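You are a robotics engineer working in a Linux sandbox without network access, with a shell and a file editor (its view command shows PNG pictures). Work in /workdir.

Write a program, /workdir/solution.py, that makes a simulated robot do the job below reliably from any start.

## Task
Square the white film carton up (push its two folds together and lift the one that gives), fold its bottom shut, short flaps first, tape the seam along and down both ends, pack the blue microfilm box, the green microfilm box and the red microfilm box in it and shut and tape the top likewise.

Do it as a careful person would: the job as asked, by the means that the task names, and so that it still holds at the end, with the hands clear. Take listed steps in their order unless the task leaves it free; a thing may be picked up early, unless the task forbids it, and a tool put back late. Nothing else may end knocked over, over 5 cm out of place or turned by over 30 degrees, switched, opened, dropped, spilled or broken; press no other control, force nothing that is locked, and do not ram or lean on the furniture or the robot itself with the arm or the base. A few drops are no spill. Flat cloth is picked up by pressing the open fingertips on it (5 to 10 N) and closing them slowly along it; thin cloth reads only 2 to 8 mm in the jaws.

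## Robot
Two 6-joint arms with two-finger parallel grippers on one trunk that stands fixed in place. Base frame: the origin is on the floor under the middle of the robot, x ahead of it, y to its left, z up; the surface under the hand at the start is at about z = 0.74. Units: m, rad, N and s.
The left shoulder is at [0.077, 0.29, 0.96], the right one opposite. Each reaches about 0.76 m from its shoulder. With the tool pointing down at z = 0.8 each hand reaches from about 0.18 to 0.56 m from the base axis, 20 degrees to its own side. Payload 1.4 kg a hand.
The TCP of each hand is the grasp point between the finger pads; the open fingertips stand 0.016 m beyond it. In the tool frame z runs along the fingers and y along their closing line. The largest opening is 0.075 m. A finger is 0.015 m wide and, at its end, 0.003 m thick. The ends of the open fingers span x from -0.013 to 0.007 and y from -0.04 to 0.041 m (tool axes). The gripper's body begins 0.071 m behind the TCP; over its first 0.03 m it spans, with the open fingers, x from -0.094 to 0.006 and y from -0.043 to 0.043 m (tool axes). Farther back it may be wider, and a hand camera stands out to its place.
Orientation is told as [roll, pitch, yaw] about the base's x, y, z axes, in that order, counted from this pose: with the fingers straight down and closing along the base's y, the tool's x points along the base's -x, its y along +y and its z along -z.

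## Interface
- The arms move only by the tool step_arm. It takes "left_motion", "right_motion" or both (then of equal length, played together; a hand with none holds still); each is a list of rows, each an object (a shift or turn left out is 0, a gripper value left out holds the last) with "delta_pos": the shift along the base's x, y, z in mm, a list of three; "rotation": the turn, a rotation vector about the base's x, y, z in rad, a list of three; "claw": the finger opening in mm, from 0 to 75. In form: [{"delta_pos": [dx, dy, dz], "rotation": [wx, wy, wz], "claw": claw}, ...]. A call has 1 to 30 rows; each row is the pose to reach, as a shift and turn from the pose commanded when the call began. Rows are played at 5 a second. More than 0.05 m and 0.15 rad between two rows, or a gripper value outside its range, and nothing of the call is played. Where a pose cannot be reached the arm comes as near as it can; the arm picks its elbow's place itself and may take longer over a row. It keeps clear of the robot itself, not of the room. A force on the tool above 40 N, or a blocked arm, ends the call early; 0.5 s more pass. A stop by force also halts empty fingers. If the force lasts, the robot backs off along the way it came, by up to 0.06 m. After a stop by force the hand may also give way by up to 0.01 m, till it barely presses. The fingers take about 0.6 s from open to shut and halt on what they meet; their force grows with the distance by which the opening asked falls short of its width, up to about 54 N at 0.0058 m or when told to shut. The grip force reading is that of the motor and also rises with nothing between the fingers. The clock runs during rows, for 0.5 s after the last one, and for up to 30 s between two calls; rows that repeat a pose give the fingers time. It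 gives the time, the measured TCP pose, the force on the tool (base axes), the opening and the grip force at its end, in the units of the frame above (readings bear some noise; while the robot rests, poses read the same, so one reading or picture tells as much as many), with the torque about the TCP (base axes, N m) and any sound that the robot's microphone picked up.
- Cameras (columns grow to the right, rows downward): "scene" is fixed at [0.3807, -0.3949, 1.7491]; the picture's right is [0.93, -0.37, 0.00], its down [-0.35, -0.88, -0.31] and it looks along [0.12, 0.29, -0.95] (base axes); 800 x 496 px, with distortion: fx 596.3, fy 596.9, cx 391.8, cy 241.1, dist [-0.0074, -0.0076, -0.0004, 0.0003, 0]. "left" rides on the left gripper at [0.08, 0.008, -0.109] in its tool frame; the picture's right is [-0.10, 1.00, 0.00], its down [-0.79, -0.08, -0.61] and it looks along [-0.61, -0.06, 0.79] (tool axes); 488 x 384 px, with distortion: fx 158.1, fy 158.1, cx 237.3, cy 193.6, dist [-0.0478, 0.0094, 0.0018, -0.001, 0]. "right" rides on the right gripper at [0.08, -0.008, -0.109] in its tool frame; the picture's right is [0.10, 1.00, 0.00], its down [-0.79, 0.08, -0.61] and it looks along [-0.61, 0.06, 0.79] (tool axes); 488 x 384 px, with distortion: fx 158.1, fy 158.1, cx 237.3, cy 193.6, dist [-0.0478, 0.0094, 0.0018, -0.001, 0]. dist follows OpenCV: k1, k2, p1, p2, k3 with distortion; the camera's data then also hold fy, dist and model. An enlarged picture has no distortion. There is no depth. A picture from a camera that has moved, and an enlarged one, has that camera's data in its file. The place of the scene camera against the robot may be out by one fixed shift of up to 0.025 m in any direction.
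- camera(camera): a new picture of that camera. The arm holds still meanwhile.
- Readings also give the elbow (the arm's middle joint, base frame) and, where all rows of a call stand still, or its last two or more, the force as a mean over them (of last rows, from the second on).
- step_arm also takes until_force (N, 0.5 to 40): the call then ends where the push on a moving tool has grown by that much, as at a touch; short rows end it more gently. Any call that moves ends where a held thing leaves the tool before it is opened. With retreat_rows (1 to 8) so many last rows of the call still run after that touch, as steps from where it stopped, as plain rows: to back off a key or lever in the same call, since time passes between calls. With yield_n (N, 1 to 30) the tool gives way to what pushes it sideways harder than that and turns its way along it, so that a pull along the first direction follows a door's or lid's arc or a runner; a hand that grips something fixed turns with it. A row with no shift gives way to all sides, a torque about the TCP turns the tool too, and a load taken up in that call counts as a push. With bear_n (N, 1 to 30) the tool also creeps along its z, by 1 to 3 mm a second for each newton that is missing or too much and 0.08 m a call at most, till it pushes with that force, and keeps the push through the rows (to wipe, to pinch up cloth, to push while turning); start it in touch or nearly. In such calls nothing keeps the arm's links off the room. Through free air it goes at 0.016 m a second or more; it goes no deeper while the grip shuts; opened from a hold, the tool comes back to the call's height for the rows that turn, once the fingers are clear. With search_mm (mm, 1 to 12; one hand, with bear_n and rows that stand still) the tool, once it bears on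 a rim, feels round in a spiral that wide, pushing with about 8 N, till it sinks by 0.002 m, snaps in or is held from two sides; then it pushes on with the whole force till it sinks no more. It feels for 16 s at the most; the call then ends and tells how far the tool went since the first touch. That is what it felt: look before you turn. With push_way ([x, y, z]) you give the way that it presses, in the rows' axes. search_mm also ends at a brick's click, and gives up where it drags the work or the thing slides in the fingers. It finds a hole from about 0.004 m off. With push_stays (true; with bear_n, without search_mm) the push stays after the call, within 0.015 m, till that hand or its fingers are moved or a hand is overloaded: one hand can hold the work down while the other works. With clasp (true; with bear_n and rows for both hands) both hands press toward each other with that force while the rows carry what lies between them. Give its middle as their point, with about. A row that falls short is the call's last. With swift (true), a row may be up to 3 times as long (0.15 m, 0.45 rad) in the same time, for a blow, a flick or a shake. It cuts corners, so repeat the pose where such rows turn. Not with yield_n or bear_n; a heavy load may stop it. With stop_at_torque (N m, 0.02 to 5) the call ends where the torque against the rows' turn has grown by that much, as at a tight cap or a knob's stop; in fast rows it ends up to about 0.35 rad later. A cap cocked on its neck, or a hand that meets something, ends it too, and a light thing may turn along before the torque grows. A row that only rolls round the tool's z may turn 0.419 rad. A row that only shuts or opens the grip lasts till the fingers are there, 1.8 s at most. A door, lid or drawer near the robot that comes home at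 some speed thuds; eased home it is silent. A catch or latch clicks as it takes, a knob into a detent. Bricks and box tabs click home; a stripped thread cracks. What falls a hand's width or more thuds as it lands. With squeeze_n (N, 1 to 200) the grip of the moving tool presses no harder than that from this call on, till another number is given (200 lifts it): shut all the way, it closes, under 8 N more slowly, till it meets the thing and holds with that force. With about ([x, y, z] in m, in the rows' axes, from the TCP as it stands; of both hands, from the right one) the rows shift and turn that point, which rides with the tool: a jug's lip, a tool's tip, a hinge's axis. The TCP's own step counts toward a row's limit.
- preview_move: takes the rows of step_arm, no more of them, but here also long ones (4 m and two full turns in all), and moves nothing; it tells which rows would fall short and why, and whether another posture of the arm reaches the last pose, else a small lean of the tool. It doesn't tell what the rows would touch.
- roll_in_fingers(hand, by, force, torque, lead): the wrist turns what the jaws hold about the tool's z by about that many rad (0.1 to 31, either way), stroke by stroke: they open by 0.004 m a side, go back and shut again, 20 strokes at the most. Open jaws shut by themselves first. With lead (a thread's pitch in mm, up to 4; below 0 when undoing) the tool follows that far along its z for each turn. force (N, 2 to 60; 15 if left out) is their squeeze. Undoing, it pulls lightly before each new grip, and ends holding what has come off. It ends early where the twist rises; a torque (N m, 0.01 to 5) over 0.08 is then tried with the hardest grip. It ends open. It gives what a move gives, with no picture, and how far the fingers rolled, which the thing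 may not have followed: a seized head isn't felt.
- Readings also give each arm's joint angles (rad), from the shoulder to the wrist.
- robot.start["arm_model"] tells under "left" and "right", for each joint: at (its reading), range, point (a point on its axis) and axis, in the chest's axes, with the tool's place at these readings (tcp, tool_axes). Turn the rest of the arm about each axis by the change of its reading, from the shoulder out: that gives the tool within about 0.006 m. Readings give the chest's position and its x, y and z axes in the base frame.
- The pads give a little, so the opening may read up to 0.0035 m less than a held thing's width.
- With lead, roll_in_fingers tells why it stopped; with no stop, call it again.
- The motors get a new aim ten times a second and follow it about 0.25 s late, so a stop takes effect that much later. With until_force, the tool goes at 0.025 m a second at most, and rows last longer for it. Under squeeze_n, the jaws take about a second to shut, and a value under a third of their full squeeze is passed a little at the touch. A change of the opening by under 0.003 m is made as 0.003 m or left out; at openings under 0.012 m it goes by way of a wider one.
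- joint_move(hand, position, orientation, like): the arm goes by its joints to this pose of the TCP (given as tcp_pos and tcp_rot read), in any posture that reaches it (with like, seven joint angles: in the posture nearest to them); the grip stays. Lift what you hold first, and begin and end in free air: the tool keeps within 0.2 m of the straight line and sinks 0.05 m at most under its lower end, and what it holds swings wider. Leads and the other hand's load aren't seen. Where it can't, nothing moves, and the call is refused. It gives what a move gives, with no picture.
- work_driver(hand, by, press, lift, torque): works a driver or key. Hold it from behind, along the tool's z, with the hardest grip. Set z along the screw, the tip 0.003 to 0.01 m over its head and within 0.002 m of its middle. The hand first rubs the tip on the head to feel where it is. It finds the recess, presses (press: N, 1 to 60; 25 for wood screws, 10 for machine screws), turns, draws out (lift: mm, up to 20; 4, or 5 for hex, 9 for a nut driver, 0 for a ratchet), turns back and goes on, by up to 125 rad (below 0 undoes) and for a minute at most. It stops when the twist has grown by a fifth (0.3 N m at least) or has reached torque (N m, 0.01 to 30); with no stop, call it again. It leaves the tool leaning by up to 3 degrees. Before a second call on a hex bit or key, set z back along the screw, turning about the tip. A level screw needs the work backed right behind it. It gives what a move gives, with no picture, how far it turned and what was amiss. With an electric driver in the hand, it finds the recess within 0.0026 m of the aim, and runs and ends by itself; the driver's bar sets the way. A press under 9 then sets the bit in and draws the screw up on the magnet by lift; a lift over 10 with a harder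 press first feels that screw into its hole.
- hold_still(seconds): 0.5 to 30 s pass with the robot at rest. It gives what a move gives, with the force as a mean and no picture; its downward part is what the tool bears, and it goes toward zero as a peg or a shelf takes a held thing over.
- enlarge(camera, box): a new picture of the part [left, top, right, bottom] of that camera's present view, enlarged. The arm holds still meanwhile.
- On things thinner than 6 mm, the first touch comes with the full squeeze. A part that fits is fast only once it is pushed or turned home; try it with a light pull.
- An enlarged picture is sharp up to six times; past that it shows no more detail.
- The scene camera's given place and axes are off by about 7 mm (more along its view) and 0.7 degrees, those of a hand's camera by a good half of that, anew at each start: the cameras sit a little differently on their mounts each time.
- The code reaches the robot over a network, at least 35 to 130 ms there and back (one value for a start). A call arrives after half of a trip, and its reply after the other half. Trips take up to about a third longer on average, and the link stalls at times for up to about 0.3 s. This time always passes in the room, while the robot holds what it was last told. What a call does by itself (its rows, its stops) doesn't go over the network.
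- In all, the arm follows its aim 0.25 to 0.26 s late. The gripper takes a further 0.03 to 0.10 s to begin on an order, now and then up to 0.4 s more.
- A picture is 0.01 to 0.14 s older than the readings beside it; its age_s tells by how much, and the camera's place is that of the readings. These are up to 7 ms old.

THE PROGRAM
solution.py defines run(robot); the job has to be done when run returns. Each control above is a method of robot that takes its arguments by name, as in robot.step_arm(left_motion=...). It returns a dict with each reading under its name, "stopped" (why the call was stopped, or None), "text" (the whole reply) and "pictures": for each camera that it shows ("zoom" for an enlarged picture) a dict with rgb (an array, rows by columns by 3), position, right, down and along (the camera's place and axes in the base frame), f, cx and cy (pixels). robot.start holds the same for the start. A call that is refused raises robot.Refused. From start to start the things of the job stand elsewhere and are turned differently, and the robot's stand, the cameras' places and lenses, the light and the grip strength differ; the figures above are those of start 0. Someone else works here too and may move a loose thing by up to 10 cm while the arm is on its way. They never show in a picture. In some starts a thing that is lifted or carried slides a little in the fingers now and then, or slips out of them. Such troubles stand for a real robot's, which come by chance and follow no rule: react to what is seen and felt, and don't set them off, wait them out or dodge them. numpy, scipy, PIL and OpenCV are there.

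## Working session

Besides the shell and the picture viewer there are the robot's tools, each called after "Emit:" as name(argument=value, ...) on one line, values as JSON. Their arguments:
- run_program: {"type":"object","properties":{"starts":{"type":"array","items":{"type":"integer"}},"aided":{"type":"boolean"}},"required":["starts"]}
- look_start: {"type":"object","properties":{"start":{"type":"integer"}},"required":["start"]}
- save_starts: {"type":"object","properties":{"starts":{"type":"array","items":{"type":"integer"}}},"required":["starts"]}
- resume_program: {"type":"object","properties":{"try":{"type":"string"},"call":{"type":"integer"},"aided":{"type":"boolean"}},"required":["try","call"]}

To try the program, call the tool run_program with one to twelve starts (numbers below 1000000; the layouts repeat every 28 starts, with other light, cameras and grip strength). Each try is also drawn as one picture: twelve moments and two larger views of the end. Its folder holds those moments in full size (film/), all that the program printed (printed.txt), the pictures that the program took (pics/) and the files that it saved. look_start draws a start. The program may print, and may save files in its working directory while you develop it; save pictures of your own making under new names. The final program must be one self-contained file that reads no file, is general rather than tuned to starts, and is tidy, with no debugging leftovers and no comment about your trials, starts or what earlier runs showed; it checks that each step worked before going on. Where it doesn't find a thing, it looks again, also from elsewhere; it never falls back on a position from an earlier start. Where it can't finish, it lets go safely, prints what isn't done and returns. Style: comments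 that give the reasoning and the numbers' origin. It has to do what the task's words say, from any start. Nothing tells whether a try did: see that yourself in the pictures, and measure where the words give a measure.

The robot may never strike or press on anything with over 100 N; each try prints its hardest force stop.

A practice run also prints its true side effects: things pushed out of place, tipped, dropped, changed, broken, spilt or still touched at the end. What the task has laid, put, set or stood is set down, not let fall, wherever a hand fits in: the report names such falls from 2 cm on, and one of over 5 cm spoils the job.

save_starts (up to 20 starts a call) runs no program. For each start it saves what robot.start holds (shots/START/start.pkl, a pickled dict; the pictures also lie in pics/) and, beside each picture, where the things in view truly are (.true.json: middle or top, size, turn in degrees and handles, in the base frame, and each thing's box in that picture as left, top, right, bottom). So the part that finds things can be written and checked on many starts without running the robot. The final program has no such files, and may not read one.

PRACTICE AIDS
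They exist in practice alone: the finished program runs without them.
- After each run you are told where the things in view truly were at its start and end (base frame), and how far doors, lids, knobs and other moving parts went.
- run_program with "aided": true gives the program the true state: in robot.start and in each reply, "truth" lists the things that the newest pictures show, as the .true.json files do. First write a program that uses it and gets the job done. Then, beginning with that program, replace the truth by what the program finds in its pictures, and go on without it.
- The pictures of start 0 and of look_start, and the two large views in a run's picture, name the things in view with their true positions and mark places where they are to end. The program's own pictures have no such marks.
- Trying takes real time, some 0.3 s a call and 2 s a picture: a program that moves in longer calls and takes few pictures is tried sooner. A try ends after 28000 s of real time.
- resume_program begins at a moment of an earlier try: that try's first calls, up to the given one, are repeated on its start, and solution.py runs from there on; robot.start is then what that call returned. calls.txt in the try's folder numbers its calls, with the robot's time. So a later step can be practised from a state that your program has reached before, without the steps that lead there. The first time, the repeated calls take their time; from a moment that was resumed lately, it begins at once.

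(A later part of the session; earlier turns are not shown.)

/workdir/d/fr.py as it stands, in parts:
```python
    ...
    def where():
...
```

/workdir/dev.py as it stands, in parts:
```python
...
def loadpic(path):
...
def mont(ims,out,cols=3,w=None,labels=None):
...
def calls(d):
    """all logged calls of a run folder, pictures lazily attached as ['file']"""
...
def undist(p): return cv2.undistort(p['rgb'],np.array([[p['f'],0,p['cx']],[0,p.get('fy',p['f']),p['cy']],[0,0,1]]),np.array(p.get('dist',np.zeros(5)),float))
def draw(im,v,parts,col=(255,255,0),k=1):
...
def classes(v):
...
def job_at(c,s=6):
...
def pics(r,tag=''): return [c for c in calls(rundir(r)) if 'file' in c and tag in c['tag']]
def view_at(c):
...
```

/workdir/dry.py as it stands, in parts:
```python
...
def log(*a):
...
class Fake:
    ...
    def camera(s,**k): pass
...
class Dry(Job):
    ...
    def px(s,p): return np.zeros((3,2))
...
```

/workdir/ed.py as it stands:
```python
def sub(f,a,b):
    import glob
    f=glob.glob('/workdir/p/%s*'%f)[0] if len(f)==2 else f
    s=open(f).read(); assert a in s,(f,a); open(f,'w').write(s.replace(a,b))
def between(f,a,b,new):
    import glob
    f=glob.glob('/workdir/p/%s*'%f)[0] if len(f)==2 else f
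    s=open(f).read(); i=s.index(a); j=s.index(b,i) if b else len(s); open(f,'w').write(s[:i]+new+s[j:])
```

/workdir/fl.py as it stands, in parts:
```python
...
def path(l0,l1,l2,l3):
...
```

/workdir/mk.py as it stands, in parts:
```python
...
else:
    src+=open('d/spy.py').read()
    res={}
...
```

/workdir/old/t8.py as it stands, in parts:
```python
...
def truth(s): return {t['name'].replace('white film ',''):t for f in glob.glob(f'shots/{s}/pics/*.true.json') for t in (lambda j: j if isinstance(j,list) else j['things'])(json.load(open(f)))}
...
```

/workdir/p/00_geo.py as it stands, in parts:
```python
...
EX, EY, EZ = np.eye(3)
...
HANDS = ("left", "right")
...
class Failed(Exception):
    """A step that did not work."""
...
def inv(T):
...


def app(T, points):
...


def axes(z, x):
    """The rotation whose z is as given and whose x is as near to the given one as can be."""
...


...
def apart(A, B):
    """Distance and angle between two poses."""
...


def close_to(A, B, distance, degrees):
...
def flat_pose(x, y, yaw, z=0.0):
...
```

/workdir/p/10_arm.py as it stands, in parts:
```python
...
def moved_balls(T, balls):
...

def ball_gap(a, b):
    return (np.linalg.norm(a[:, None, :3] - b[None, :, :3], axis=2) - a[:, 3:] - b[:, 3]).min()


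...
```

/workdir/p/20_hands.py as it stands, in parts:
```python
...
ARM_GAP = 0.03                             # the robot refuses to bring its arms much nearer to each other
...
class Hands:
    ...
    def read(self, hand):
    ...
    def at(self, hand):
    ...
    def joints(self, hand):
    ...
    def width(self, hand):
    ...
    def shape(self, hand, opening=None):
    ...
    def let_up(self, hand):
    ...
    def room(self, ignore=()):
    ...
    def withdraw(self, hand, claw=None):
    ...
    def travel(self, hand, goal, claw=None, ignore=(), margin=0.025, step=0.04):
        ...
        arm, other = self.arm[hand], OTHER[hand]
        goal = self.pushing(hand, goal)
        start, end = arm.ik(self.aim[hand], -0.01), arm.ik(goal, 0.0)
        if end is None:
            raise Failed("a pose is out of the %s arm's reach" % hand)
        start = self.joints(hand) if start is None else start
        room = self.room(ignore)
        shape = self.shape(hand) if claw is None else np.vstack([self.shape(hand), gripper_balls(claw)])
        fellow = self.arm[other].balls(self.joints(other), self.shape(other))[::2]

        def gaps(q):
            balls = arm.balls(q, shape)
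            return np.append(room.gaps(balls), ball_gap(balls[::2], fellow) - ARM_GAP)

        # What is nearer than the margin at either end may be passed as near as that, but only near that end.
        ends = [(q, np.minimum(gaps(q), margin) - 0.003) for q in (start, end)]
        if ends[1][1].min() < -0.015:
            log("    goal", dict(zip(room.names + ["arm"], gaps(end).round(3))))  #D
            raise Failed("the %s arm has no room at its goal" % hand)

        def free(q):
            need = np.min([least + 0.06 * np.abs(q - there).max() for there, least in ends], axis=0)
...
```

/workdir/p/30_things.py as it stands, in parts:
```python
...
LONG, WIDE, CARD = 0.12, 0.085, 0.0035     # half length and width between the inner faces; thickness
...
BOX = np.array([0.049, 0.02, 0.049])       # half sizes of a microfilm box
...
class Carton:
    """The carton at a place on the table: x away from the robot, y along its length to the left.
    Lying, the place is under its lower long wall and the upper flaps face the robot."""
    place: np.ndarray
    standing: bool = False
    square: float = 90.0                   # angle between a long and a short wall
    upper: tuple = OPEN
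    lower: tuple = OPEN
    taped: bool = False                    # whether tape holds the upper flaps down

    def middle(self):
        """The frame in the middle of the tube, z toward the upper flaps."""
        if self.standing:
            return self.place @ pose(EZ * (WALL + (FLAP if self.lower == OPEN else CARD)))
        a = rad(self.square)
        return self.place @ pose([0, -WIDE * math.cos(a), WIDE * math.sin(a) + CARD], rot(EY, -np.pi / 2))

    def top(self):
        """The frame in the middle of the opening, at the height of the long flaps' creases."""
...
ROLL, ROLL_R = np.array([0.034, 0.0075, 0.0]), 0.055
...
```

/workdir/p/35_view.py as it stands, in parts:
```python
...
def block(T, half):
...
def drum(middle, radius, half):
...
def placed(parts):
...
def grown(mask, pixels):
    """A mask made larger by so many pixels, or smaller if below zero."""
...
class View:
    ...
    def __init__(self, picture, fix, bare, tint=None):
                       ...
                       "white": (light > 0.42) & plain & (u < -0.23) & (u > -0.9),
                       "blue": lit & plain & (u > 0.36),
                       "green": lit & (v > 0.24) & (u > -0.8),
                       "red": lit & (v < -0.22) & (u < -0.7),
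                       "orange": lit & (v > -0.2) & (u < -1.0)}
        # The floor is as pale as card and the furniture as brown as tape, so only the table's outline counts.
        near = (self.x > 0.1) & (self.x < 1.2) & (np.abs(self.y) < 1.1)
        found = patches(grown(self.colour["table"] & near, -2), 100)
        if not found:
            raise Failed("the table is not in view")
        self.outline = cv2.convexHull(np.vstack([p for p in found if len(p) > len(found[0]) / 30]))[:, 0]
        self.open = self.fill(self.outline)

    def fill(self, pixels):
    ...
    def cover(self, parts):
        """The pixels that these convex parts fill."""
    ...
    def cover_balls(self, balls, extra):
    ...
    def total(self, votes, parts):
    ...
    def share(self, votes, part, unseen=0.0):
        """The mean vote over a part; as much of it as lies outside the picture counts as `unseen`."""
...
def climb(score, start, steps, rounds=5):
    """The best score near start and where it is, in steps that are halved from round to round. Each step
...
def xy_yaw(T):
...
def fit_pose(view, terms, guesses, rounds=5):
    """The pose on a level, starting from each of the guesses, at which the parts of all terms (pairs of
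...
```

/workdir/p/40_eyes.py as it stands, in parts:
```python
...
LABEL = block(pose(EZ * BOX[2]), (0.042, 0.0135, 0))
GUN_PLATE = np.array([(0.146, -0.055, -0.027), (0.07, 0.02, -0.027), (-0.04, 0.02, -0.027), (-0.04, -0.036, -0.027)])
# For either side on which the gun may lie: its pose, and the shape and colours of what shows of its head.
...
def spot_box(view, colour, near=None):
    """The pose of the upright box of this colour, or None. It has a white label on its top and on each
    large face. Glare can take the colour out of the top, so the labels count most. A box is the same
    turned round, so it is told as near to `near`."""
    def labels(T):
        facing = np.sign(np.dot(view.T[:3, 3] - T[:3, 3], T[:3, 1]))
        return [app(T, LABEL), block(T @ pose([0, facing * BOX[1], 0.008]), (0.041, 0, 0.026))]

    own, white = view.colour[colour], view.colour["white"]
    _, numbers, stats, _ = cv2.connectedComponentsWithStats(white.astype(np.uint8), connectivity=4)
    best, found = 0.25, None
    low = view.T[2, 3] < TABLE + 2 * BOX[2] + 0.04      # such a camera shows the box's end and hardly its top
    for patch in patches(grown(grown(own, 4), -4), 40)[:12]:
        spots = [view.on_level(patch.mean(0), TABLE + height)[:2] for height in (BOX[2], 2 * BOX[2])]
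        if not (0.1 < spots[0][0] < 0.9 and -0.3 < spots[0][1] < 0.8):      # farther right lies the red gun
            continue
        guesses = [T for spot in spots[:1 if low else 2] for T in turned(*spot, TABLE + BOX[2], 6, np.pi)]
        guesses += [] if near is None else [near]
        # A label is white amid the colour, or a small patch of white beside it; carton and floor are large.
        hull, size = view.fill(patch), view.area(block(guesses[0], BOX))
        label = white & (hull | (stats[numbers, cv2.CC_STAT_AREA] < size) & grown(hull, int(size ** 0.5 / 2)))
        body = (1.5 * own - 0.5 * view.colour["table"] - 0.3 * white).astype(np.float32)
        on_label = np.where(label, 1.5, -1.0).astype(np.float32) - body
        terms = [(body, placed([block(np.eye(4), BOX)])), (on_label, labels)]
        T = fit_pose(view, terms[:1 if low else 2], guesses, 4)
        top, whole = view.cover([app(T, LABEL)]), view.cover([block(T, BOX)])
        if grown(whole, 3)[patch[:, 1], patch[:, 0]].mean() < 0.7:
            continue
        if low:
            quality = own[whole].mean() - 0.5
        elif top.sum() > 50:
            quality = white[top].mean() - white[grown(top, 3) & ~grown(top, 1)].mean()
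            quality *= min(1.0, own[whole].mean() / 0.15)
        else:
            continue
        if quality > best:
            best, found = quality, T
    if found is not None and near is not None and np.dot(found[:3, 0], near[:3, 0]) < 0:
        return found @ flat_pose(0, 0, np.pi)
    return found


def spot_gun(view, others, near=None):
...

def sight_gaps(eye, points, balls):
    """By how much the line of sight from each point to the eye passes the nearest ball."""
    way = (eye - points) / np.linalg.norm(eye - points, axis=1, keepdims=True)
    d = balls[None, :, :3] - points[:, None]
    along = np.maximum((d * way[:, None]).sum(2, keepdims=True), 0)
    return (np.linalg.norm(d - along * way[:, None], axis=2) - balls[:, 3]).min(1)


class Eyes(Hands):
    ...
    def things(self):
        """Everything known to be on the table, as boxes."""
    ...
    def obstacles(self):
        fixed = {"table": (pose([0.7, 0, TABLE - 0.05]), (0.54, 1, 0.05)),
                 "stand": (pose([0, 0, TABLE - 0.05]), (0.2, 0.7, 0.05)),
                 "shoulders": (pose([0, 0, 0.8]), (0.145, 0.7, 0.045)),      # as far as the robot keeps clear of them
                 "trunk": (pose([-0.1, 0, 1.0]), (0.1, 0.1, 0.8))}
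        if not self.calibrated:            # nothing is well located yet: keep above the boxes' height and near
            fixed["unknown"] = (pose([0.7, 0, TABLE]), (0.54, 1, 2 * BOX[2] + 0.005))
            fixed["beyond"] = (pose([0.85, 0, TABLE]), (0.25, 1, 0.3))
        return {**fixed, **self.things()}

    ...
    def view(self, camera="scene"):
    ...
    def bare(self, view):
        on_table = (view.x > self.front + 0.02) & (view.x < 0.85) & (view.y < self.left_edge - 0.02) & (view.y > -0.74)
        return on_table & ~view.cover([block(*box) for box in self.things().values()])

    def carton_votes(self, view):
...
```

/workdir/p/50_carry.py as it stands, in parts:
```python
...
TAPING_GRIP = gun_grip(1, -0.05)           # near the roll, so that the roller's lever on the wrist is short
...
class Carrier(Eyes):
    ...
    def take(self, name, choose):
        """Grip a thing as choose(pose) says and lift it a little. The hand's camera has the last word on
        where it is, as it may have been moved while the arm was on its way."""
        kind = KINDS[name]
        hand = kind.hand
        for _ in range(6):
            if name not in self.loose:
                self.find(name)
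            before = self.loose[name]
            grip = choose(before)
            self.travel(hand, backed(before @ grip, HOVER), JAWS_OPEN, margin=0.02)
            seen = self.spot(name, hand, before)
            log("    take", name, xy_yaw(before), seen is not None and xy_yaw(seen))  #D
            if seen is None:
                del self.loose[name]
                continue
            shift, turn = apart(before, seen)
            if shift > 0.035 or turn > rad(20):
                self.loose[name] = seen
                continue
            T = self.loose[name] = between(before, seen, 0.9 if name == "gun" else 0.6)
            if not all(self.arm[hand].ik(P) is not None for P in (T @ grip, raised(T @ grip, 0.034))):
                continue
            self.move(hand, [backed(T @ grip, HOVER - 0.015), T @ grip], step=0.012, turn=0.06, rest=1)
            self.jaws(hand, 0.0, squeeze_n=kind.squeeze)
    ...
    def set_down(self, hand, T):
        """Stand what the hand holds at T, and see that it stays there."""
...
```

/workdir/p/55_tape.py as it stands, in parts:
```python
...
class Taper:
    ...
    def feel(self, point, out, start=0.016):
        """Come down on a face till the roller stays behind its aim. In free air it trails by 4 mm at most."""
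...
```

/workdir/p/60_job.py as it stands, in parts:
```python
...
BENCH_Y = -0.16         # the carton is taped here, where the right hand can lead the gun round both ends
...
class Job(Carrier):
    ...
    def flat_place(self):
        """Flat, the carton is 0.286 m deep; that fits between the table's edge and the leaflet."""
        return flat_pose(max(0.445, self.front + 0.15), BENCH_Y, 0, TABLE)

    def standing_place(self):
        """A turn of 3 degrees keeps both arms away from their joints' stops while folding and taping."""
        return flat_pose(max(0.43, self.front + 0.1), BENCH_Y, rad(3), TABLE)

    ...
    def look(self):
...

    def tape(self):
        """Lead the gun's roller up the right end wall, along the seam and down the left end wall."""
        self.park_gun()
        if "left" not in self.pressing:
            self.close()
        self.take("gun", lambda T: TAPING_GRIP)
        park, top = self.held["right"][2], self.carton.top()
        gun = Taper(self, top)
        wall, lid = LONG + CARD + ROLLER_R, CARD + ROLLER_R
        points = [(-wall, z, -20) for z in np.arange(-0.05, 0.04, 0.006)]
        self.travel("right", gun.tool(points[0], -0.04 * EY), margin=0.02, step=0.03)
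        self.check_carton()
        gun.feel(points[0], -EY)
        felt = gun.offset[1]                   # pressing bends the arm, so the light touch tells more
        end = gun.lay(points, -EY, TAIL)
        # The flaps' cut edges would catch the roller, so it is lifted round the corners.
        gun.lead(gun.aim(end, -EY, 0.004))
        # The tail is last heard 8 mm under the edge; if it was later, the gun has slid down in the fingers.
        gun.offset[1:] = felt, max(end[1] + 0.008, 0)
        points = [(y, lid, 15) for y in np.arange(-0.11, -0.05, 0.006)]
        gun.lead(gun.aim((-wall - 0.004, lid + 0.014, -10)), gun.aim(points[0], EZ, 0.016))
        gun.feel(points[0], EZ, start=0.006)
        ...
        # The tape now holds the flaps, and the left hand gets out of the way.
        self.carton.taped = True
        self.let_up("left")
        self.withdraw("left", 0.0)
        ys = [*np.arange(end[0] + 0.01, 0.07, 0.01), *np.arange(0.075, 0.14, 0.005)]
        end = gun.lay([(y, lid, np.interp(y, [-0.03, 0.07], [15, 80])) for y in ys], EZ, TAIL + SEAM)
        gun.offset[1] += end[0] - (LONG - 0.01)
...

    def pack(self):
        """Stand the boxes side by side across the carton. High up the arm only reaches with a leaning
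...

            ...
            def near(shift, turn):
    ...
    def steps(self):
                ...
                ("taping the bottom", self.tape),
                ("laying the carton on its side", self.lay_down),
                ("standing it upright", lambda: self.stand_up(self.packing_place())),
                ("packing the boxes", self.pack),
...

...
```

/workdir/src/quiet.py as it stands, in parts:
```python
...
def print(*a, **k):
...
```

```bash
cd /workdir && cp -r p p_bak104 && cat > e1.py <<'EOF'
from ed import *
# 1: a box that stands where it is expected
sub('40','''        if low:
            quality = own[whole].mean() - 0.5
        elif top.sum() > 50:
            quality = white[top].mean() - white[grown(top, 3) & ~grown(top, 1)].mean()
            quality *= min(1.0, own[whole].mean() / 0.15)
        else:
            continue
        if quality > best:
            best, found = quality, T
    if found is not None and near is not None and np.dot(found[:3, 0], near[:3, 0]) < 0:
        return found @ flat_pose(0, 0, np.pi)
    return found
''','''        if near is not None and np.dot(T[:3, 0], near[:3, 0]) < 0:
            T = T @ flat_pose(0, 0, np.pi)
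        quality = own[whole].mean() - 0.5 if low else 0.0
        if not low and top.sum() > 50:
            quality = white[top].mean() - white[grown(top, 3) & ~grown(top, 1)].mean()
            quality *= min(1.0, own[whole].mean() / 0.15)
        if near is not None and close_to(T, near, 0.02, 15):       # where it is expected, its colour is proof enough
            quality = max(quality, 0.6 * own[whole].mean())
        if quality > best:
            best, found = quality, T
    return found
''')
sub('50','''        hand = kind.hand
        for _ in range(6):
            if name not in self.loose:''','''        hand, unseen = kind.hand, None
        for _ in range(6):
            if name not in self.loose:''')
sub('50','''            if seen is None:
                del self.loose[name]
                continue
            shift, turn''','''            if seen is None and (unseen is None or apart(unseen, before)[0] > 0.008):
                unseen = self.loose.pop(name)
                continue
            if seen is None:                   # it has been found at this place twice, so that will do
                seen = before
            shift, turn''')
# 2: room for the shoulders
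sub('60','max(0.445, self.front + 0.15)','max(0.46, self.front + 0.15)')
sub('60','max(0.43, self.front + 0.1), BENCH_Y','max(0.45, self.front + 0.1), BENCH_Y')
EOF
python3 e1.py && cat > t1.py <<'EOF'
exec(open('dev.py').read())
C=[c for c in pics('103_start153') if c['file'].endswith('left.png') and 'boxes' in c['tag']]
for c in C[:14]:
    b,p,v=view_at(c)
    if 'red' in b.loose:
        T=spot_box(v,'red',b.loose['red']); t=c['truth'].get('red microfilm box')
        print(c['file'][-14:], xy_yaw(b.loose['red']), T is not None and xy_yaw(T), t and t['centre'])
EOF
python3 t1.py
```

```text
s/109_left.png [0.67  0.057 1.878] [0.665 0.064 1.894] [0.665, 0.041, 0.789]
s/123_left.png [0.67  0.057 1.878] False [0.665, 0.041, 0.789]
s/125_left.png [0.67  0.057 1.878] [0.67  0.051 1.898] [0.665, 0.041, 0.789]
s/128_left.png [0.669 0.056 1.874] [0.669 0.048 1.874] [0.665, 0.041, 0.789]
s/131_left.png [0.67  0.056 1.848] False [0.665, 0.041, 0.789]
s/134_left.png [0.669 0.056 1.878] [0.67  0.047 1.888] [0.665, 0.041, 0.789]
s/137_left.png [0.669 0.056 1.888] [0.669 0.049 1.888] [0.665, 0.041, 0.789]
s/140_left.png [0.669 0.057 1.878] [0.669 0.05  1.878] [0.665, 0.041, 0.789]
s/151_left.png [0.67  0.057 1.878] False [0.665, 0.041, 0.789]
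s/154_left.png [0.67  0.055 1.854] False [0.665, 0.041, 0.789]
s/157_left.png [ 0.67   0.056 -1.26 ] [ 0.67   0.048 -1.26 ] [0.665, 0.041, 0.789]
s/160_left.png [0.67  0.057 1.878] [0.67  0.051 1.898] [0.665, 0.041, 0.789]
s/163_left.png [0.67  0.057 1.874] [0.67  0.051 1.874] [0.665, 0.041, 0.789]
s/166_left.png [ 0.67   0.056 -1.26 ] [ 0.67   0.049 -1.26 ] [0.665, 0.041, 0.789]
```

```bash
cd /workdir && cat > t1.py <<'EOF'
exec(open('dev.py').read())
C=[c for c in pics('103_start153') if c['file'].endswith('left.png') and 'boxes' in c['tag']]
ims=[]
for c in C[:6]:
    b,p,v=view_at(c)
    if 'red' in b.loose:
        near=b.loose['red']
        T=spot_box(v,'red',near); 
        w=v.cover([block(near,BOX)])
        print(c['file'][-14:], T is not None and xy_yaw(T), v.colour['red'][w].mean(), T is not None and v.colour['red'][v.cover([block(T,BOX)])].mean())
        if len(ims)<6: ims+= [draw(undist(p),v,[block(near,BOX)]),classes(v)]
mont(ims,'a.jpg',cols=2)
EOF
python3 t1.py
```

```text
s/109_left.png [0.665 0.064 1.894] 0.278524538918412 0.3176412289395441
s/123_left.png False nan False
s/125_left.png [0.67  0.051 1.898] 0.6143277723258096 0.6887388368547157
s/128_left.png [0.669 0.048 1.874] 0.6109696376101861 0.6871152154793315
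s/131_left.png False 0.6232703176768661 False
s/134_left.png [0.67  0.047 1.888] 0.6151568975725281 0.7100135931128229/workdir/t1.py:10: RuntimeWarning: Mean of empty slice.
  print(c['file'][-14:], T is not None and xy_yaw(T), v.colour['red'][w].mean(), T is not None and v.colour['red'][v.cover([block(T,BOX)])].mean())
numpy/_core/_methods.py:144: RuntimeWarning: invalid value encountered in scalar divide
  ret = ret.dtype.type(ret / rcount)
```

View /workdir/v/a.jpg

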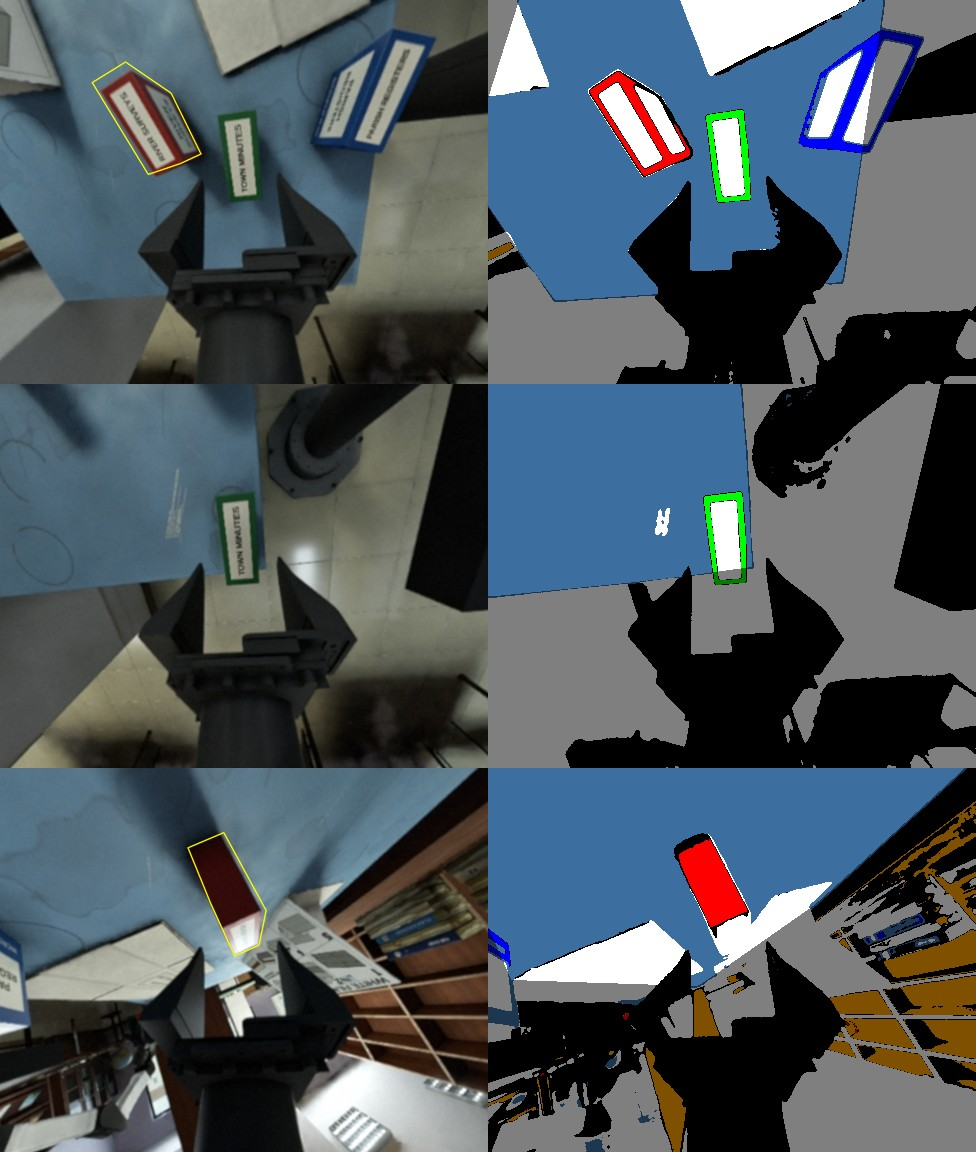

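```bash
cd /workdir && cp p_bak104/40_eyes.py p/40_eyes.py && cat > e1.py <<'EOF'
from ed import *
sub('40','''    own, white = view.colour[colour], view.colour["white"]
''','''    own, white = view.colour[colour], view.colour["white"]
    body = (1.5 * own - 0.5 * view.colour["table"] - 0.3 * white).astype(np.float32)
    outline = body, placed([block(np.eye(4), BOX)])
''')
sub('40','''        body = (1.5 * own - 0.5 * view.colour["table"] - 0.3 * white).astype(np.float32)
        on_label = np.where(label, 1.5, -1.0).astype(np.float32) - body
        terms = [(body, placed([block(np.eye(4), BOX)])), (on_label, labels)]
        T = fit_pose(view, terms[:1 if low else 2], guesses, 4)
''','''        on_label = np.where(label, 1.5, -1.0).astype(np.float32) - body
        T = fit_pose(view, [outline] if low else [outline, (on_label, labels)], guesses, 4)
''')
sub('40','''    if found is not None and near is not None and np.dot(found[:3, 0], near[:3, 0]) < 0:
        return found @ flat_pose(0, 0, np.pi)
    return found
''','''    if near is None:
        return found
    if found is not None:
        return found @ flat_pose(0, 0, np.pi * (np.dot(found[:3, 0], near[:3, 0]) < 0))
    T = fit_pose(view, [outline], [near], 4)       # where it is expected, its colour alone is proof enough
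    return T if close_to(T, near, 0.02, 15) and view.share(own, block(T, BOX)) > 0.45 else None
''')
EOF
python3 e1.py && cat > t1.py <<'EOF'
exec(open('dev.py').read())
C=[c for c in pics('103_start153') if c['file'].endswith('left.png') and 'boxes' in c['tag']]
for c in C[:20]:
    b,p,v=view_at(c)
    if 'red' in b.loose:
        T=spot_box(v,'red',b.loose['red']); t=c['truth'].get('red microfilm box')
        print(c['file'][-14:], xy_yaw(b.loose['red']), T is not None and xy_yaw(T), t and t['centre'])
EOF
python3 t1.py
```

```text
s/109_left.png [0.67  0.057 1.878] [0.665 0.064 1.894] [0.665, 0.041, 0.789]
s/123_left.png [0.67  0.057 1.878] False [0.665, 0.041, 0.789]
s/125_left.png [0.67  0.057 1.878] [0.67  0.051 1.898] [0.665, 0.041, 0.789]
s/128_left.png [0.669 0.056 1.874] [0.67  0.049 1.894] [0.665, 0.041, 0.789]
s/131_left.png [0.67  0.056 1.848] [0.67  0.052 1.898] [0.665, 0.041, 0.789]
s/134_left.png [0.669 0.056 1.878] [0.669 0.048 1.878] [0.665, 0.041, 0.789]
s/137_left.png [0.669 0.056 1.888] [0.67  0.05  1.908] [0.665, 0.041, 0.789]
s/140_left.png [0.669 0.057 1.878] [0.669 0.054 1.908] [0.665, 0.041, 0.789]
s/151_left.png [0.67  0.057 1.878] [0.67  0.054 1.898] [0.665, 0.041, 0.789]
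s/154_left.png [0.67  0.055 1.854] [0.67  0.053 1.894] [0.665, 0.041, 0.789]
s/157_left.png [ 0.67   0.056 -1.26 ] [ 0.671  0.048 -1.25 ] [0.665, 0.041, 0.789]
s/160_left.png [0.67  0.057 1.878] [0.67  0.051 1.888] [0.665, 0.041, 0.789]
s/163_left.png [0.67  0.057 1.874] [0.67  0.052 1.884] [0.665, 0.041, 0.789]
s/166_left.png [ 0.67   0.056 -1.26 ] [ 0.67  0.05 -1.26] [0.665, 0.041, 0.789]
s/176_left.png [0.67  0.057 1.878] [0.67  0.053 1.888] [0.665, 0.041, 0.789]
s/179_left.png [0.67  0.057 1.878] [0.671 0.052 1.898] [0.665, 0.041, 0.789]
s/182_left.png [0.67  0.056 1.858] [0.671 0.052 1.898] [0.665, 0.041, 0.789]
s/185_left.png [0.67  0.057 1.878] [0.671 0.049 1.898] [0.665, 0.041, 0.789]
s/188_left.png [0.669 0.056 1.888] [0.669 0.05  1.888] [0.665, 0.041, 0.789]
s/191_left.png [0.67  0.057 1.874] [0.672 0.052 1.924] [0.665, 0.041, 0.789]
```

```bash
cd /workdir && cat > e1.py <<'EOF'
from ed import *
sub('20','''        fellow = self.arm[other].balls(self.joints(other), self.shape(other))[::2]

        def gaps(q):
            balls = arm.balls(q, shape)
            return np.append(room.gaps(balls), ball_gap(balls[::2], fellow) - ARM_GAP)
''','''        # The robot keeps its arms apart as it reads them. For that, every third point of the fingers is enough.
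        mine, others = ([*balls[balls[:, 3] > 0], *balls[balls[:, 3] == 0][::3]] for balls in (shape, self.shape(other)))
        mine, fellow = np.array(mine), self.model[other].balls(self.joints(other), np.array(others))

        def gaps(q):
            return np.append(room.gaps(arm.balls(q, shape)), ball_gap(self.model[hand].balls(q, mine), fellow) - ARM_GAP)
''')
sub('20','''        # The robot keeps its arms apart as it reads them. For that, every third point of the fingers is enough.
        mine, others = ([*balls[balls[:, 3] > 0], *balls[balls[:, 3] == 0][::3]] for balls in (shape, self.shape(other)))
        mine, fellow = np.array(mine), self.model[other].balls(self.joints(other), np.array(others))

        def gaps(q):
            return np.append(room.gaps(arm.balls(q, shape)), ball_gap(self.model[hand].balls(q, mine), fellow) - ARM_GAP)
''','''        # The robot keeps its arms apart as it reads them, so that gap goes by its own model.
        mine, fellow = thinned(shape), self.model[other].balls(self.joints(other), thinned(self.shape(other)))

        def gaps(q):
            between_arms = ball_gap(self.model[hand].balls(q, mine), fellow)
            return np.append(room.gaps(arm.balls(q, shape)), between_arms - ARM_GAP)
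''')
sub('10','''def ball_gap(a, b):''','''def thinned(balls):
    """All the true balls, but only every third of the mere points that outline the fingers."""
    return np.vstack([balls[balls[:, 3] > 0], balls[balls[:, 3] == 0][::3]])


def ball_gap(a, b):''')
sub('40','(0.145, 0.7, 0.045)','(0.165, 0.7, 0.045)')
EOF
python3 e1.py && (Q=1 OMP_NUM_THREADS=1 timeout 570 python3 dry.py 0,1,2,3,4,5,6,7,8,9,10,11,12,13 > dry_a.txt 2>&1 & Q=1 OMP_NUM_THREADS=1 timeout 570 python3 dry.py 14,15,16,17,18,19,20,21,22,23,24,25,26,27 > dry_b.txt 2>&1; wait); grep -h "FAIL\|Error" dry_a.txt dry_b.txt; head -40 dry_a.txt | cut -c1-220
```

```text
0 4 standing it bottom up t=203 cpu=0.9 (10, 4) (21, 4) arms 185 {'l:carton': 4} 
0 5 folding the bottom shu t=328 cpu=2.2 (12, 5) (12, 4) arms 45 {'l:carton': -9, 'r:carton': -17} 
0 7 laying the carton on i t=527 cpu=0.8 (9, 5) (9, 5) arms 218 {'r:carton': -22, 'l:blue': 9} 
0 9 packing the boxes t=650 cpu=1.8 (6, 4) (99, None) arms 335 {'l:carton': -1} 
0 10 folding the top shut t=801 cpu=2.4 (10, 4) (14, 4) arms 45 {'l:carton': -5, 'r:carton': -17} 
1 3 squaring the carton t=154 cpu=1.2 (6, 4) (18, 4) arms 40 {'r:gun': 6} 
1 4 standing it bottom up t=185 cpu=0.9 (9, 4) (20, 4) arms 202 {'l:carton': -7} 
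1 5 folding the bottom shu t=305 cpu=1.9 (14, 4) (8, 4) arms 44 {'l:carton': -9, 'r:carton': -18} 
1 7 laying the carton on i t=494 cpu=0.8 (9, 5) (9, 5) arms 214 {'r:carton': -22, 'l:blue': 9} 
1 8 standing it upright t=527 cpu=1.0 (6, 4) (15, 5) arms 347 {'l:carton': 0} 
1 9 packing the boxes t=619 cpu=1.7 (7, 4) (99, None) arms 356 {'l:carton': -1} 
1 10 folding the top shut t=759 cpu=2.2 (14, 4) (14, 4) arms 45 {'l:carton': -5, 'r:carton': -17} 
2 4 standing it bottom up t=212 cpu=1.1 (10, 4) (21, 4) arms 173 {'l:carton': 4} 
2 5 folding the bottom shu t=337 cpu=2.5 (12, 5) (12, 4) arms 44 {'l:carton': -9, 'r:carton': -17} 
2 7 laying the carton on i t=529 cpu=0.8 (9, 5) (9, 5) arms 217 {'r:carton': -22, 'l:green': 9} 
2 9 packing the boxes t=654 cpu=1.7 (14, 4) (99, None) arms 326 {'l:carton': -1} 
2 10 folding the top shut t=805 cpu=2.6 (10, 4) (14, 4) arms 44 {'l:carton': -5, 'r:carton': -17} 
3 4 standing it bottom up t=213 cpu=0.8 (10, 4) (14, 4) arms 173 {'l:carton': 4} 
3 5 folding the bottom shu t=334 cpu=2.0 (12, 5) (12, 4) arms 44 {'l:carton': -9, 'r:carton': -17} 
3 7 laying the carton on i t=535 cpu=0.8 (9, 5) (9, 5) arms 217 {'r:carton': -22} 
3 9 packing the boxes t=653 cpu=1.9 (6, 4) (99, None) arms 332 {'l:carton': -1} 
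3 10 folding the top shut t=793 cpu=2.3 (10, 4) (14, 4) arms 44 {'l:carton': -5, 'r:carton': -17} 
4 4 standing it bottom up t=214 cpu=1.1 (10, 4) (21, 4) arms 173 {'l:carton': 4} 
4 5 folding the bottom shu t=335 cpu=2.3 (14, 4) (12, 4) arms 45 {'l:carton': -9, 'r:carton': -17} 
4 7 laying the carton on i t=529 cpu=0.8 (9, 5) (9, 5) arms 218 {'r:carton': -22} 
4 9 packing the boxes t=653 cpu=2.0 (14, 4) (99, None) arms 318 {'l:carton': -1} 
4 10 folding the top shut t=797 cpu=2.5 (10, 4) (14, 4) arms 45 {'l:carton': -5, 'r:carton': -17} 
5 4 standing it bottom up t=199 cpu=1.1 (9, 4) (21, 4) arms 173 {'l:carton': 4} 
5 5 folding the bottom shu t=321 cpu=2.3 (14, 4) (12, 4) arms 44 {'l:carton': -9, 'r:carton': -17} 
5 7 laying the carton on i t=509 cpu=0.8 (9, 5) (9, 5) arms 217 {'r:carton': -22} 
5 9 packing the boxes t=637 cpu=2.0 (14, 4) (99, None) arms 318 {'l:carton': -1} 
5 10 folding the top shut t=786 cpu=2.7 (10, 4) (14, 4) arms 44 {'l:carton': -5, 'r:carton': -17} 
6 4 standing it bottom up t=204 cpu=1.1 (10, 4) (21, 4) arms 173 {'l:carton': 4} 
6 5 folding the bottom shu t=333 cpu=2.5 (14, 4) (12, 4) arms 45 {'l:carton': -9, 'r:carton': -17} 
6 7 laying the carton on i t=521 cpu=0.7 (9, 5) (9, 5) arms 218 {'r:carton': -22} 
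6 9 packing the boxes t=649 cpu=1.9 (14, 4) (99, None) arms 322 {'l:carton': -1} 
6 10 folding the top shut t=805 cpu=2.8 (10, 4) (14, 4) arms 45 {'l:carton': -5, 'r:carton': -17} 
7 4 standing it bottom up t=199 cpu=1.1 (10, 4) (21, 4) arms 173 {'l:carton': 4} 
7 5 folding the bottom shu t=322 cpu=2.3 (14, 4) (12, 4) arms 45 {'l:carton': -9, 'r:carton': -17} 
7 7 laying the carton on i t=512 cpu=0.8 (9, 5) (9, 5) arms 218 {'r:carton': -22} 
```

```bash
cd /workdir; tail -2 dry_a.txt dry_b.txt | cut -c1-200; grep -c . dry_a.txt dry_b.txt; grep -h "FAIL\|Error\|shoulders" dry_a.txt dry_b.txt | cut -c1-220 | head -20; diff -r p p_bak104 | head -120; ls runs/103_start158/pics | grep right | tail -20
```

```text
dry_a.txt:74
dry_b.txt:74
diff -r p/10_arm.py p_bak104/10_arm.py
133,137d132
< def thinned(balls):
<     """All the true balls, but only every third of the mere points that outline the fingers."""
<     return np.vstack([balls[balls[:, 3] > 0], balls[balls[:, 3] == 0][::3]])
< 
< 
diff -r p/20_hands.py p_bak104/20_hands.py
195,196c195
<         # The robot keeps its arms apart as it reads them, so that gap goes by its own model.
<         mine, fellow = thinned(shape), self.model[other].balls(self.joints(other), thinned(self.shape(other)))
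---
>         fellow = self.arm[other].balls(self.joints(other), self.shape(other))[::2]
199,200c198,199
<             between_arms = ball_gap(self.model[hand].balls(q, mine), fellow)
<             return np.append(room.gaps(arm.balls(q, shape)), between_arms - ARM_GAP)
---
>             balls = arm.balls(q, shape)
>             return np.append(room.gaps(balls), ball_gap(balls[::2], fellow) - ARM_GAP)
diff -r p/40_eyes.py p_bak104/40_eyes.py
33,34d32
<     body = (1.5 * own - 0.5 * view.colour["table"] - 0.3 * white).astype(np.float32)
<     outline = body, placed([block(np.eye(4), BOX)])
46a45
>         body = (1.5 * own - 0.5 * view.colour["table"] - 0.3 * white).astype(np.float32)
48c47,48
<         T = fit_pose(view, [outline] if low else [outline, (on_label, labels)], guesses, 4)
---
>         terms = [(body, placed([block(np.eye(4), BOX)])), (on_label, labels)]
>         T = fit_pose(view, terms[:1 if low else 2], guesses, 4)
61,66c61,63
<     if near is None:
<         return found
<     if found is not None:
<         return found @ flat_pose(0, 0, np.pi * (np.dot(found[:3, 0], near[:3, 0]) < 0))
<     T = fit_pose(view, [outline], [near], 4)       # where it is expected, its colour alone is proof enough
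<     return T if close_to(T, near, 0.02, 15) and view.share(own, block(T, BOX)) > 0.45 else None
---
>     if found is not None and near is not None and np.dot(found[:3, 0], near[:3, 0]) < 0:
>         return found @ flat_pose(0, 0, np.pi)
>     return found
132c129
<                  "shoulders": (pose([0, 0, 0.8]), (0.165, 0.7, 0.045)),      # as far as the robot keeps clear of them
---
>                  "shoulders": (pose([0, 0, 0.8]), (0.145, 0.7, 0.045)),      # as far as the robot keeps clear of them
diff -r p/50_carry.py p_bak104/50_carry.py
43c43
<         hand, unseen = kind.hand, None
---
>         hand = kind.hand
52,53c52,53
<             if seen is None and (unseen is None or apart(unseen, before)[0] > 0.008):
<                 unseen = self.loose.pop(name)
---
>             if seen is None:
>                 del self.loose[name]
55,56d54
<             if seen is None:                   # it has been found at this place twice, so that will do
<                 seen = before
diff -r p/60_job.py p_bak104/60_job.py
20c20
<         return flat_pose(max(0.46, self.front + 0.15), BENCH_Y, 0, TABLE)
---
>         return flat_pose(max(0.445, self.front + 0.15), BENCH_Y, 0, TABLE)
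24c24
<         return flat_pose(max(0.45, self.front + 0.1), BENCH_Y, rad(3), TABLE)
---
>         return flat_pose(max(0.43, self.front + 0.1), BENCH_Y, rad(3), TABLE)
261_right.json
261_right.png
348_right.json
348_right.png
500_right.json
500_right.png
611_right.json
611_right.png
622_right.json
622_right.png
693_right.json
693_right.png
704_right.json
704_right.png
795_right.json
795_right.png
806_right.json
806_right.png
884_right.json
884_right.pngtail: option used in invalid context -- 2
```

```bash
cd /workdir && cat > t1.py <<'EOF'
exec(open('dev.py').read())
C=[c for c in pics('103_start158') if c['file'].endswith('right.png')]
ims=[]
for c in C[-3:]:
    b=job_at(c); p=loadpic(c['file']); print(c['file'],c['tag'],b.held.keys(), b.width('right'))
    ims.append(undist(p))
mont(ims[-1:],'a.jpg',cols=1,w=976)
EOF
python3 t1.py; grep -n "TRUE\|felt\|width\|== " runs/103_start160/log.txt | head -50
```

```text
/workdir/runs/103_start158/pics/795_right.png taping the top dict_keys([]) 0.0717
/workdir/runs/103_start158/pics/806_right.png taping the top dict_keys([]) 0.0717
/workdir/runs/103_start158/pics/884_right.png taping the top dict_keys(['right']) 0.0218
1:== 0 finding the things t=0 cpu=0
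11:== 1 moving the tape gun aside t=116 cpu=14
14:    width 0.0217
19:== 2 moving the boxes aside t=143 cpu=15
23:    width 0.0391
27:    width 0.0391
31:    width 0.0391
35:== 3 squaring the carton t=226 cpu=21
44:== 4 standing it bottom up t=327 cpu=23
49:== 5 folding the bottom shut t=361 cpu=24
67:== 6 taping the bottom t=502 cpu=26
70:    width 0.0217
77:    felt 
95:    felt 
144:    felt 
160:== 7 laying the carton on its side t=656 cpu=27
168:== 8 standing it upright t=692 cpu=28
173:== 9 packing the boxes t=732 cpu=30
175:    width 0.0394
179:    width 0.0394
183:    width 0.0394
188:== 10 folding the top shut t=839 cpu=32
209:== 11 taping the top t=1013 cpu=35
212:    width 0.0217
219:    felt 
278:    felt 
327:    felt 
343:== 12 putting the tape gun back t=1235 cpu=37
346:    width 0.0217
```

View /workdir/v/a.jpg

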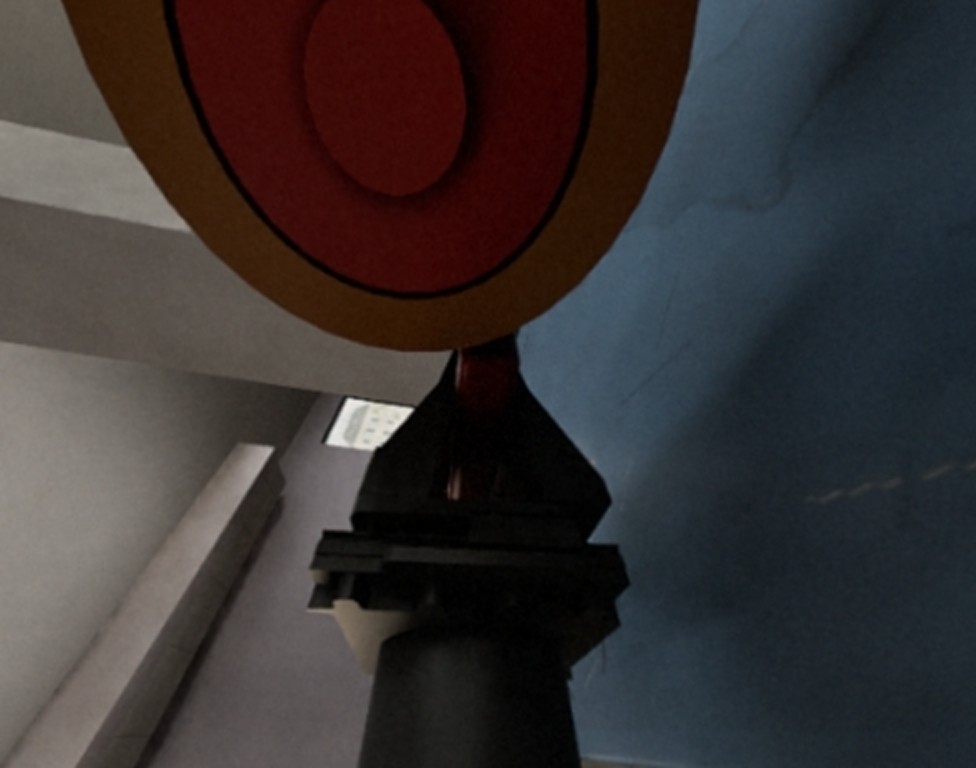

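```bash
cd /workdir && cat > e1.py <<'EOF'
from ed import *
sub('35','''        if not found:
            raise Failed("the table is not in view")
        self.outline = cv2.convexHull(np.vstack([p for p in found if len(p) > len(found[0]) / 30]))[:, 0]
        self.open = self.fill(self.outline)
''','''        large = [patch for patch in found if len(patch) > len(found[0]) / 30] or [np.zeros((1, 2), int)]
        self.outline = cv2.convexHull(np.vstack(large))[:, 0]
        self.open = self.fill(self.outline)
''')
sub('40','''        return on_table & ~view.cover([block(*box) for box in self.things().values()])
''','''        loads = np.vstack([moved_balls(self.at(h), self.load[h]) for h in HANDS])
        return on_table & ~view.cover([block(*box) for box in self.things().values()]) & ~view.cover_balls(loads, 0.02)
''')
sub('40','''def sight_gaps(''','''def spot_hub(view, T):
    """How far the red hub amid the tape lies from where it would with the gun at T, in the gun's axes."""
    votes = view.colour["red"].astype(np.float32) - view.colour["orange"]
    return climb(lambda shift: view.total(votes, [app(T, HUB + shift)]), np.zeros(3), [0.008] * 3)[1]


def sight_gaps(''')
sub('40','''GUN_PLATE =''','''HUB = drum(ROLL + 0.024 * EZ, 0.0365, 0)
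GUN_PLATE =''')
EOF
python3 e1.py && cat > t1.py <<'EOF'
exec(open('dev.py').read())
ims=[]
for d in sorted(glob.glob('runs/*')):
    if int(os.path.basename(d).split('_')[0])<85 or not os.path.exists(d+'/calls.pkl'): continue
    for c in calls(d):
        if 'file' in c and c['file'].endswith('right.png') and c['belief']:
            try: b=job_at(c)
            except Exception as e: continue
            if 'right' in b.held and b.width('right')>0.015:
                b,p,v=view_at(c); G=b.at('right')@inv(b.held['right'][1]); s=spot_hub(v,G)
                print(c['file'],c['tag'],s*1e3)
                ims+=[draw(draw(undist(p),v,[app(G,HUB)],(0,255,0)),v,[app(G,HUB+s)]),classes(v)]
mont(ims[-8:],'a.jpg',cols=2)
EOF
python3 t1.py
```

```text
runs/099_start147/pics/136_right.png flip [0. 0. 0.]
runs/099_start147/pics/140_right.png flip [0. 0. 0.]
runs/100_start147/pics/374_right.png flip [0. 0. 0.]
runs/100_start147/pics/378_right.png flip [0. 0. 0.]
runs/100_start147/pics/428_right.png flip [0. 0. 0.]
runs/100_start147/pics/432_right.png flip [0. 0. 0.]
runs/103_start158/pics/884_right.png taping the top [3. 0. 4.]
```

View /workdir/v/a.jpg

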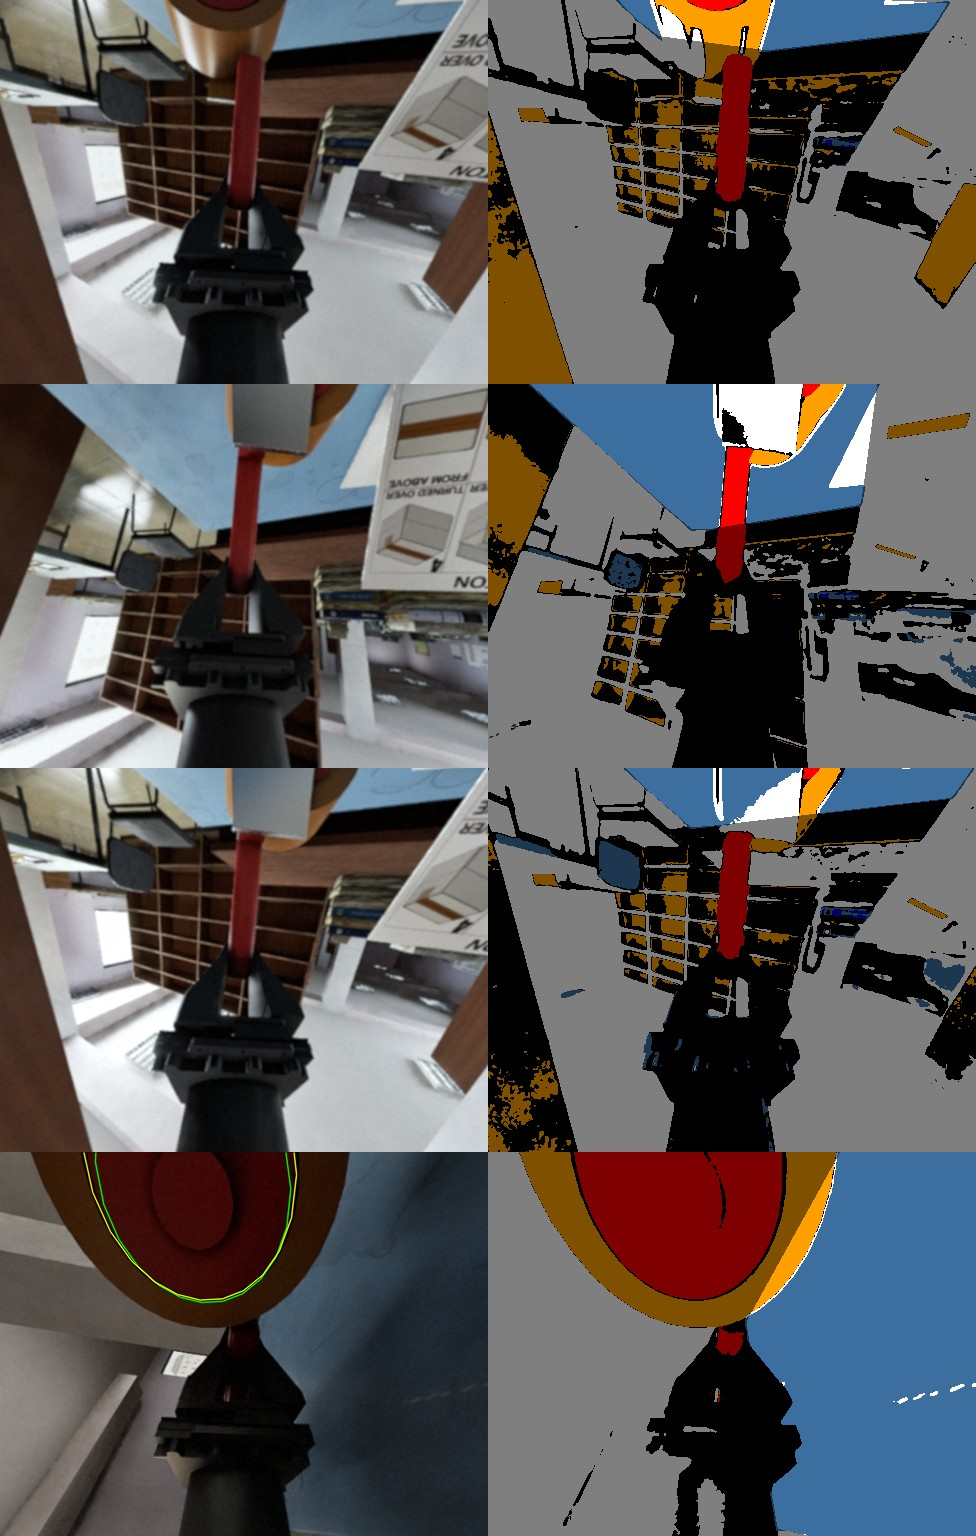

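```bash
cd /workdir && cat > e1.py <<'EOF'
from ed import *
sub('30','''    taped: bool = False                    # whether tape holds the upper flaps down
''','''    taped: bool = False                    # whether tape holds the upper flaps down
    sealed: bool = False                   # and whether it runs all the way, down both ends
''')
sub('60','''    def tape(self):
        """Lead the gun's roller up the right end wall, along the seam and down the left end wall."""
''','''    def tape(self):
        """Tape the seam, unless only laying the gun down went wrong, and see that it is covered."""
        if not self.carton.sealed:
            self.lead_gun()
        view = self.look()
        seam = view.px(app(self.carton.top(), [(0, y, CARD) for y in np.linspace(-0.11, 0.11, 23)])).astype(int)
        covered = grown(view.colour["orange"], 3)[seam[:, 1], seam[:, 0]].mean()
        log("    covered", covered)  #D
        if covered < 0.85:
            self.carton.sealed = False
            raise Failed("the tape does not cover the seam")

    def lead_gun(self):
        """Lead the gun's roller up the right end wall, along the seam and down the left end wall."""
''')
between('60','''        self.let_up("left")
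        self.withdraw("left")
        self.set_down("right", park)
''','''    def pack(self):''','''        self.carton.sealed = True
        dev_hub(gun, "end")  #D
        self.let_up("left")
        self.withdraw("left")
        self.set_down("right", park)

''')
sub('60','''                ("laying the carton on its side", self.lay_down),
''','''                ("laying the tape gun aside", self.park_gun),
                ("laying the carton on its side", self.lay_down),
''')
sub('60','''        points = [(-wall, z, -20) for z in np.arange(-0.05, 0.04, 0.006)]
''','''        points = [(-wall, z, -20) for z in np.arange(-0.05, 0.04, 0.006)]
        dev_hub(gun, "lifted")  #D
''')
sub('60','''        gun.feel(points[0], -EY)
''','''        dev_hub(gun, "start")  #D
        gun.feel(points[0], -EY)
''')
sub('60','''        self.carton.taped = True
''','''        self.carton.taped = True
        dev_hub(gun, "lid")  #D
''')
open('d/spy.py','a').write('''def dev_hub(g, tag):
    h = g.hands; s = spot_hub(h.view('right'), h.at('right') @ inv(TAPING_GRIP))
    r = h.robot; r.camera(camera='scene'); t = r.truth.get('red tape gun'); G = h.at('right') @ inv(TAPING_GRIP)
    log('    HUB', tag, (1e3 * s).round(1), 'true centre, handle', t and (1e3 * app(inv(G), t['centre'])).round(), t and (1e3 * app(inv(G), t['handles'][0])).round())
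''')
EOF
python3 e1.py && sed -i 's/^def dev_roller(s): return .*/&\ndef dev_hub(*a): pass/' dry.py && OPT="{'retry':1}" python3 mk.py && Q=1 python3 dry.py 3 | cut -c1-200
```

```text
3 4 standing it bottom up t=213 cpu=0.9 (10, 4) (14, 4) arms 173 {'l:carton': 4} 
3 5 folding the bottom shu t=334 cpu=2.3 (12, 5) (12, 4) arms 44 {'l:carton': -9, 'r:carton': -17} 
3 8 laying the carton on i t=535 cpu=0.9 (9, 5) (9, 5) arms 217 {'r:carton': -22} 
3 10 packing the boxes t=653 cpu=2.1 (6, 4) (99, None) arms 332 {'l:carton': -1} 
3 11 folding the top shut t=793 cpu=2.5 (10, 4) (14, 4) arms 44 {'l:carton': -5, 'r:carton': -17} 
```

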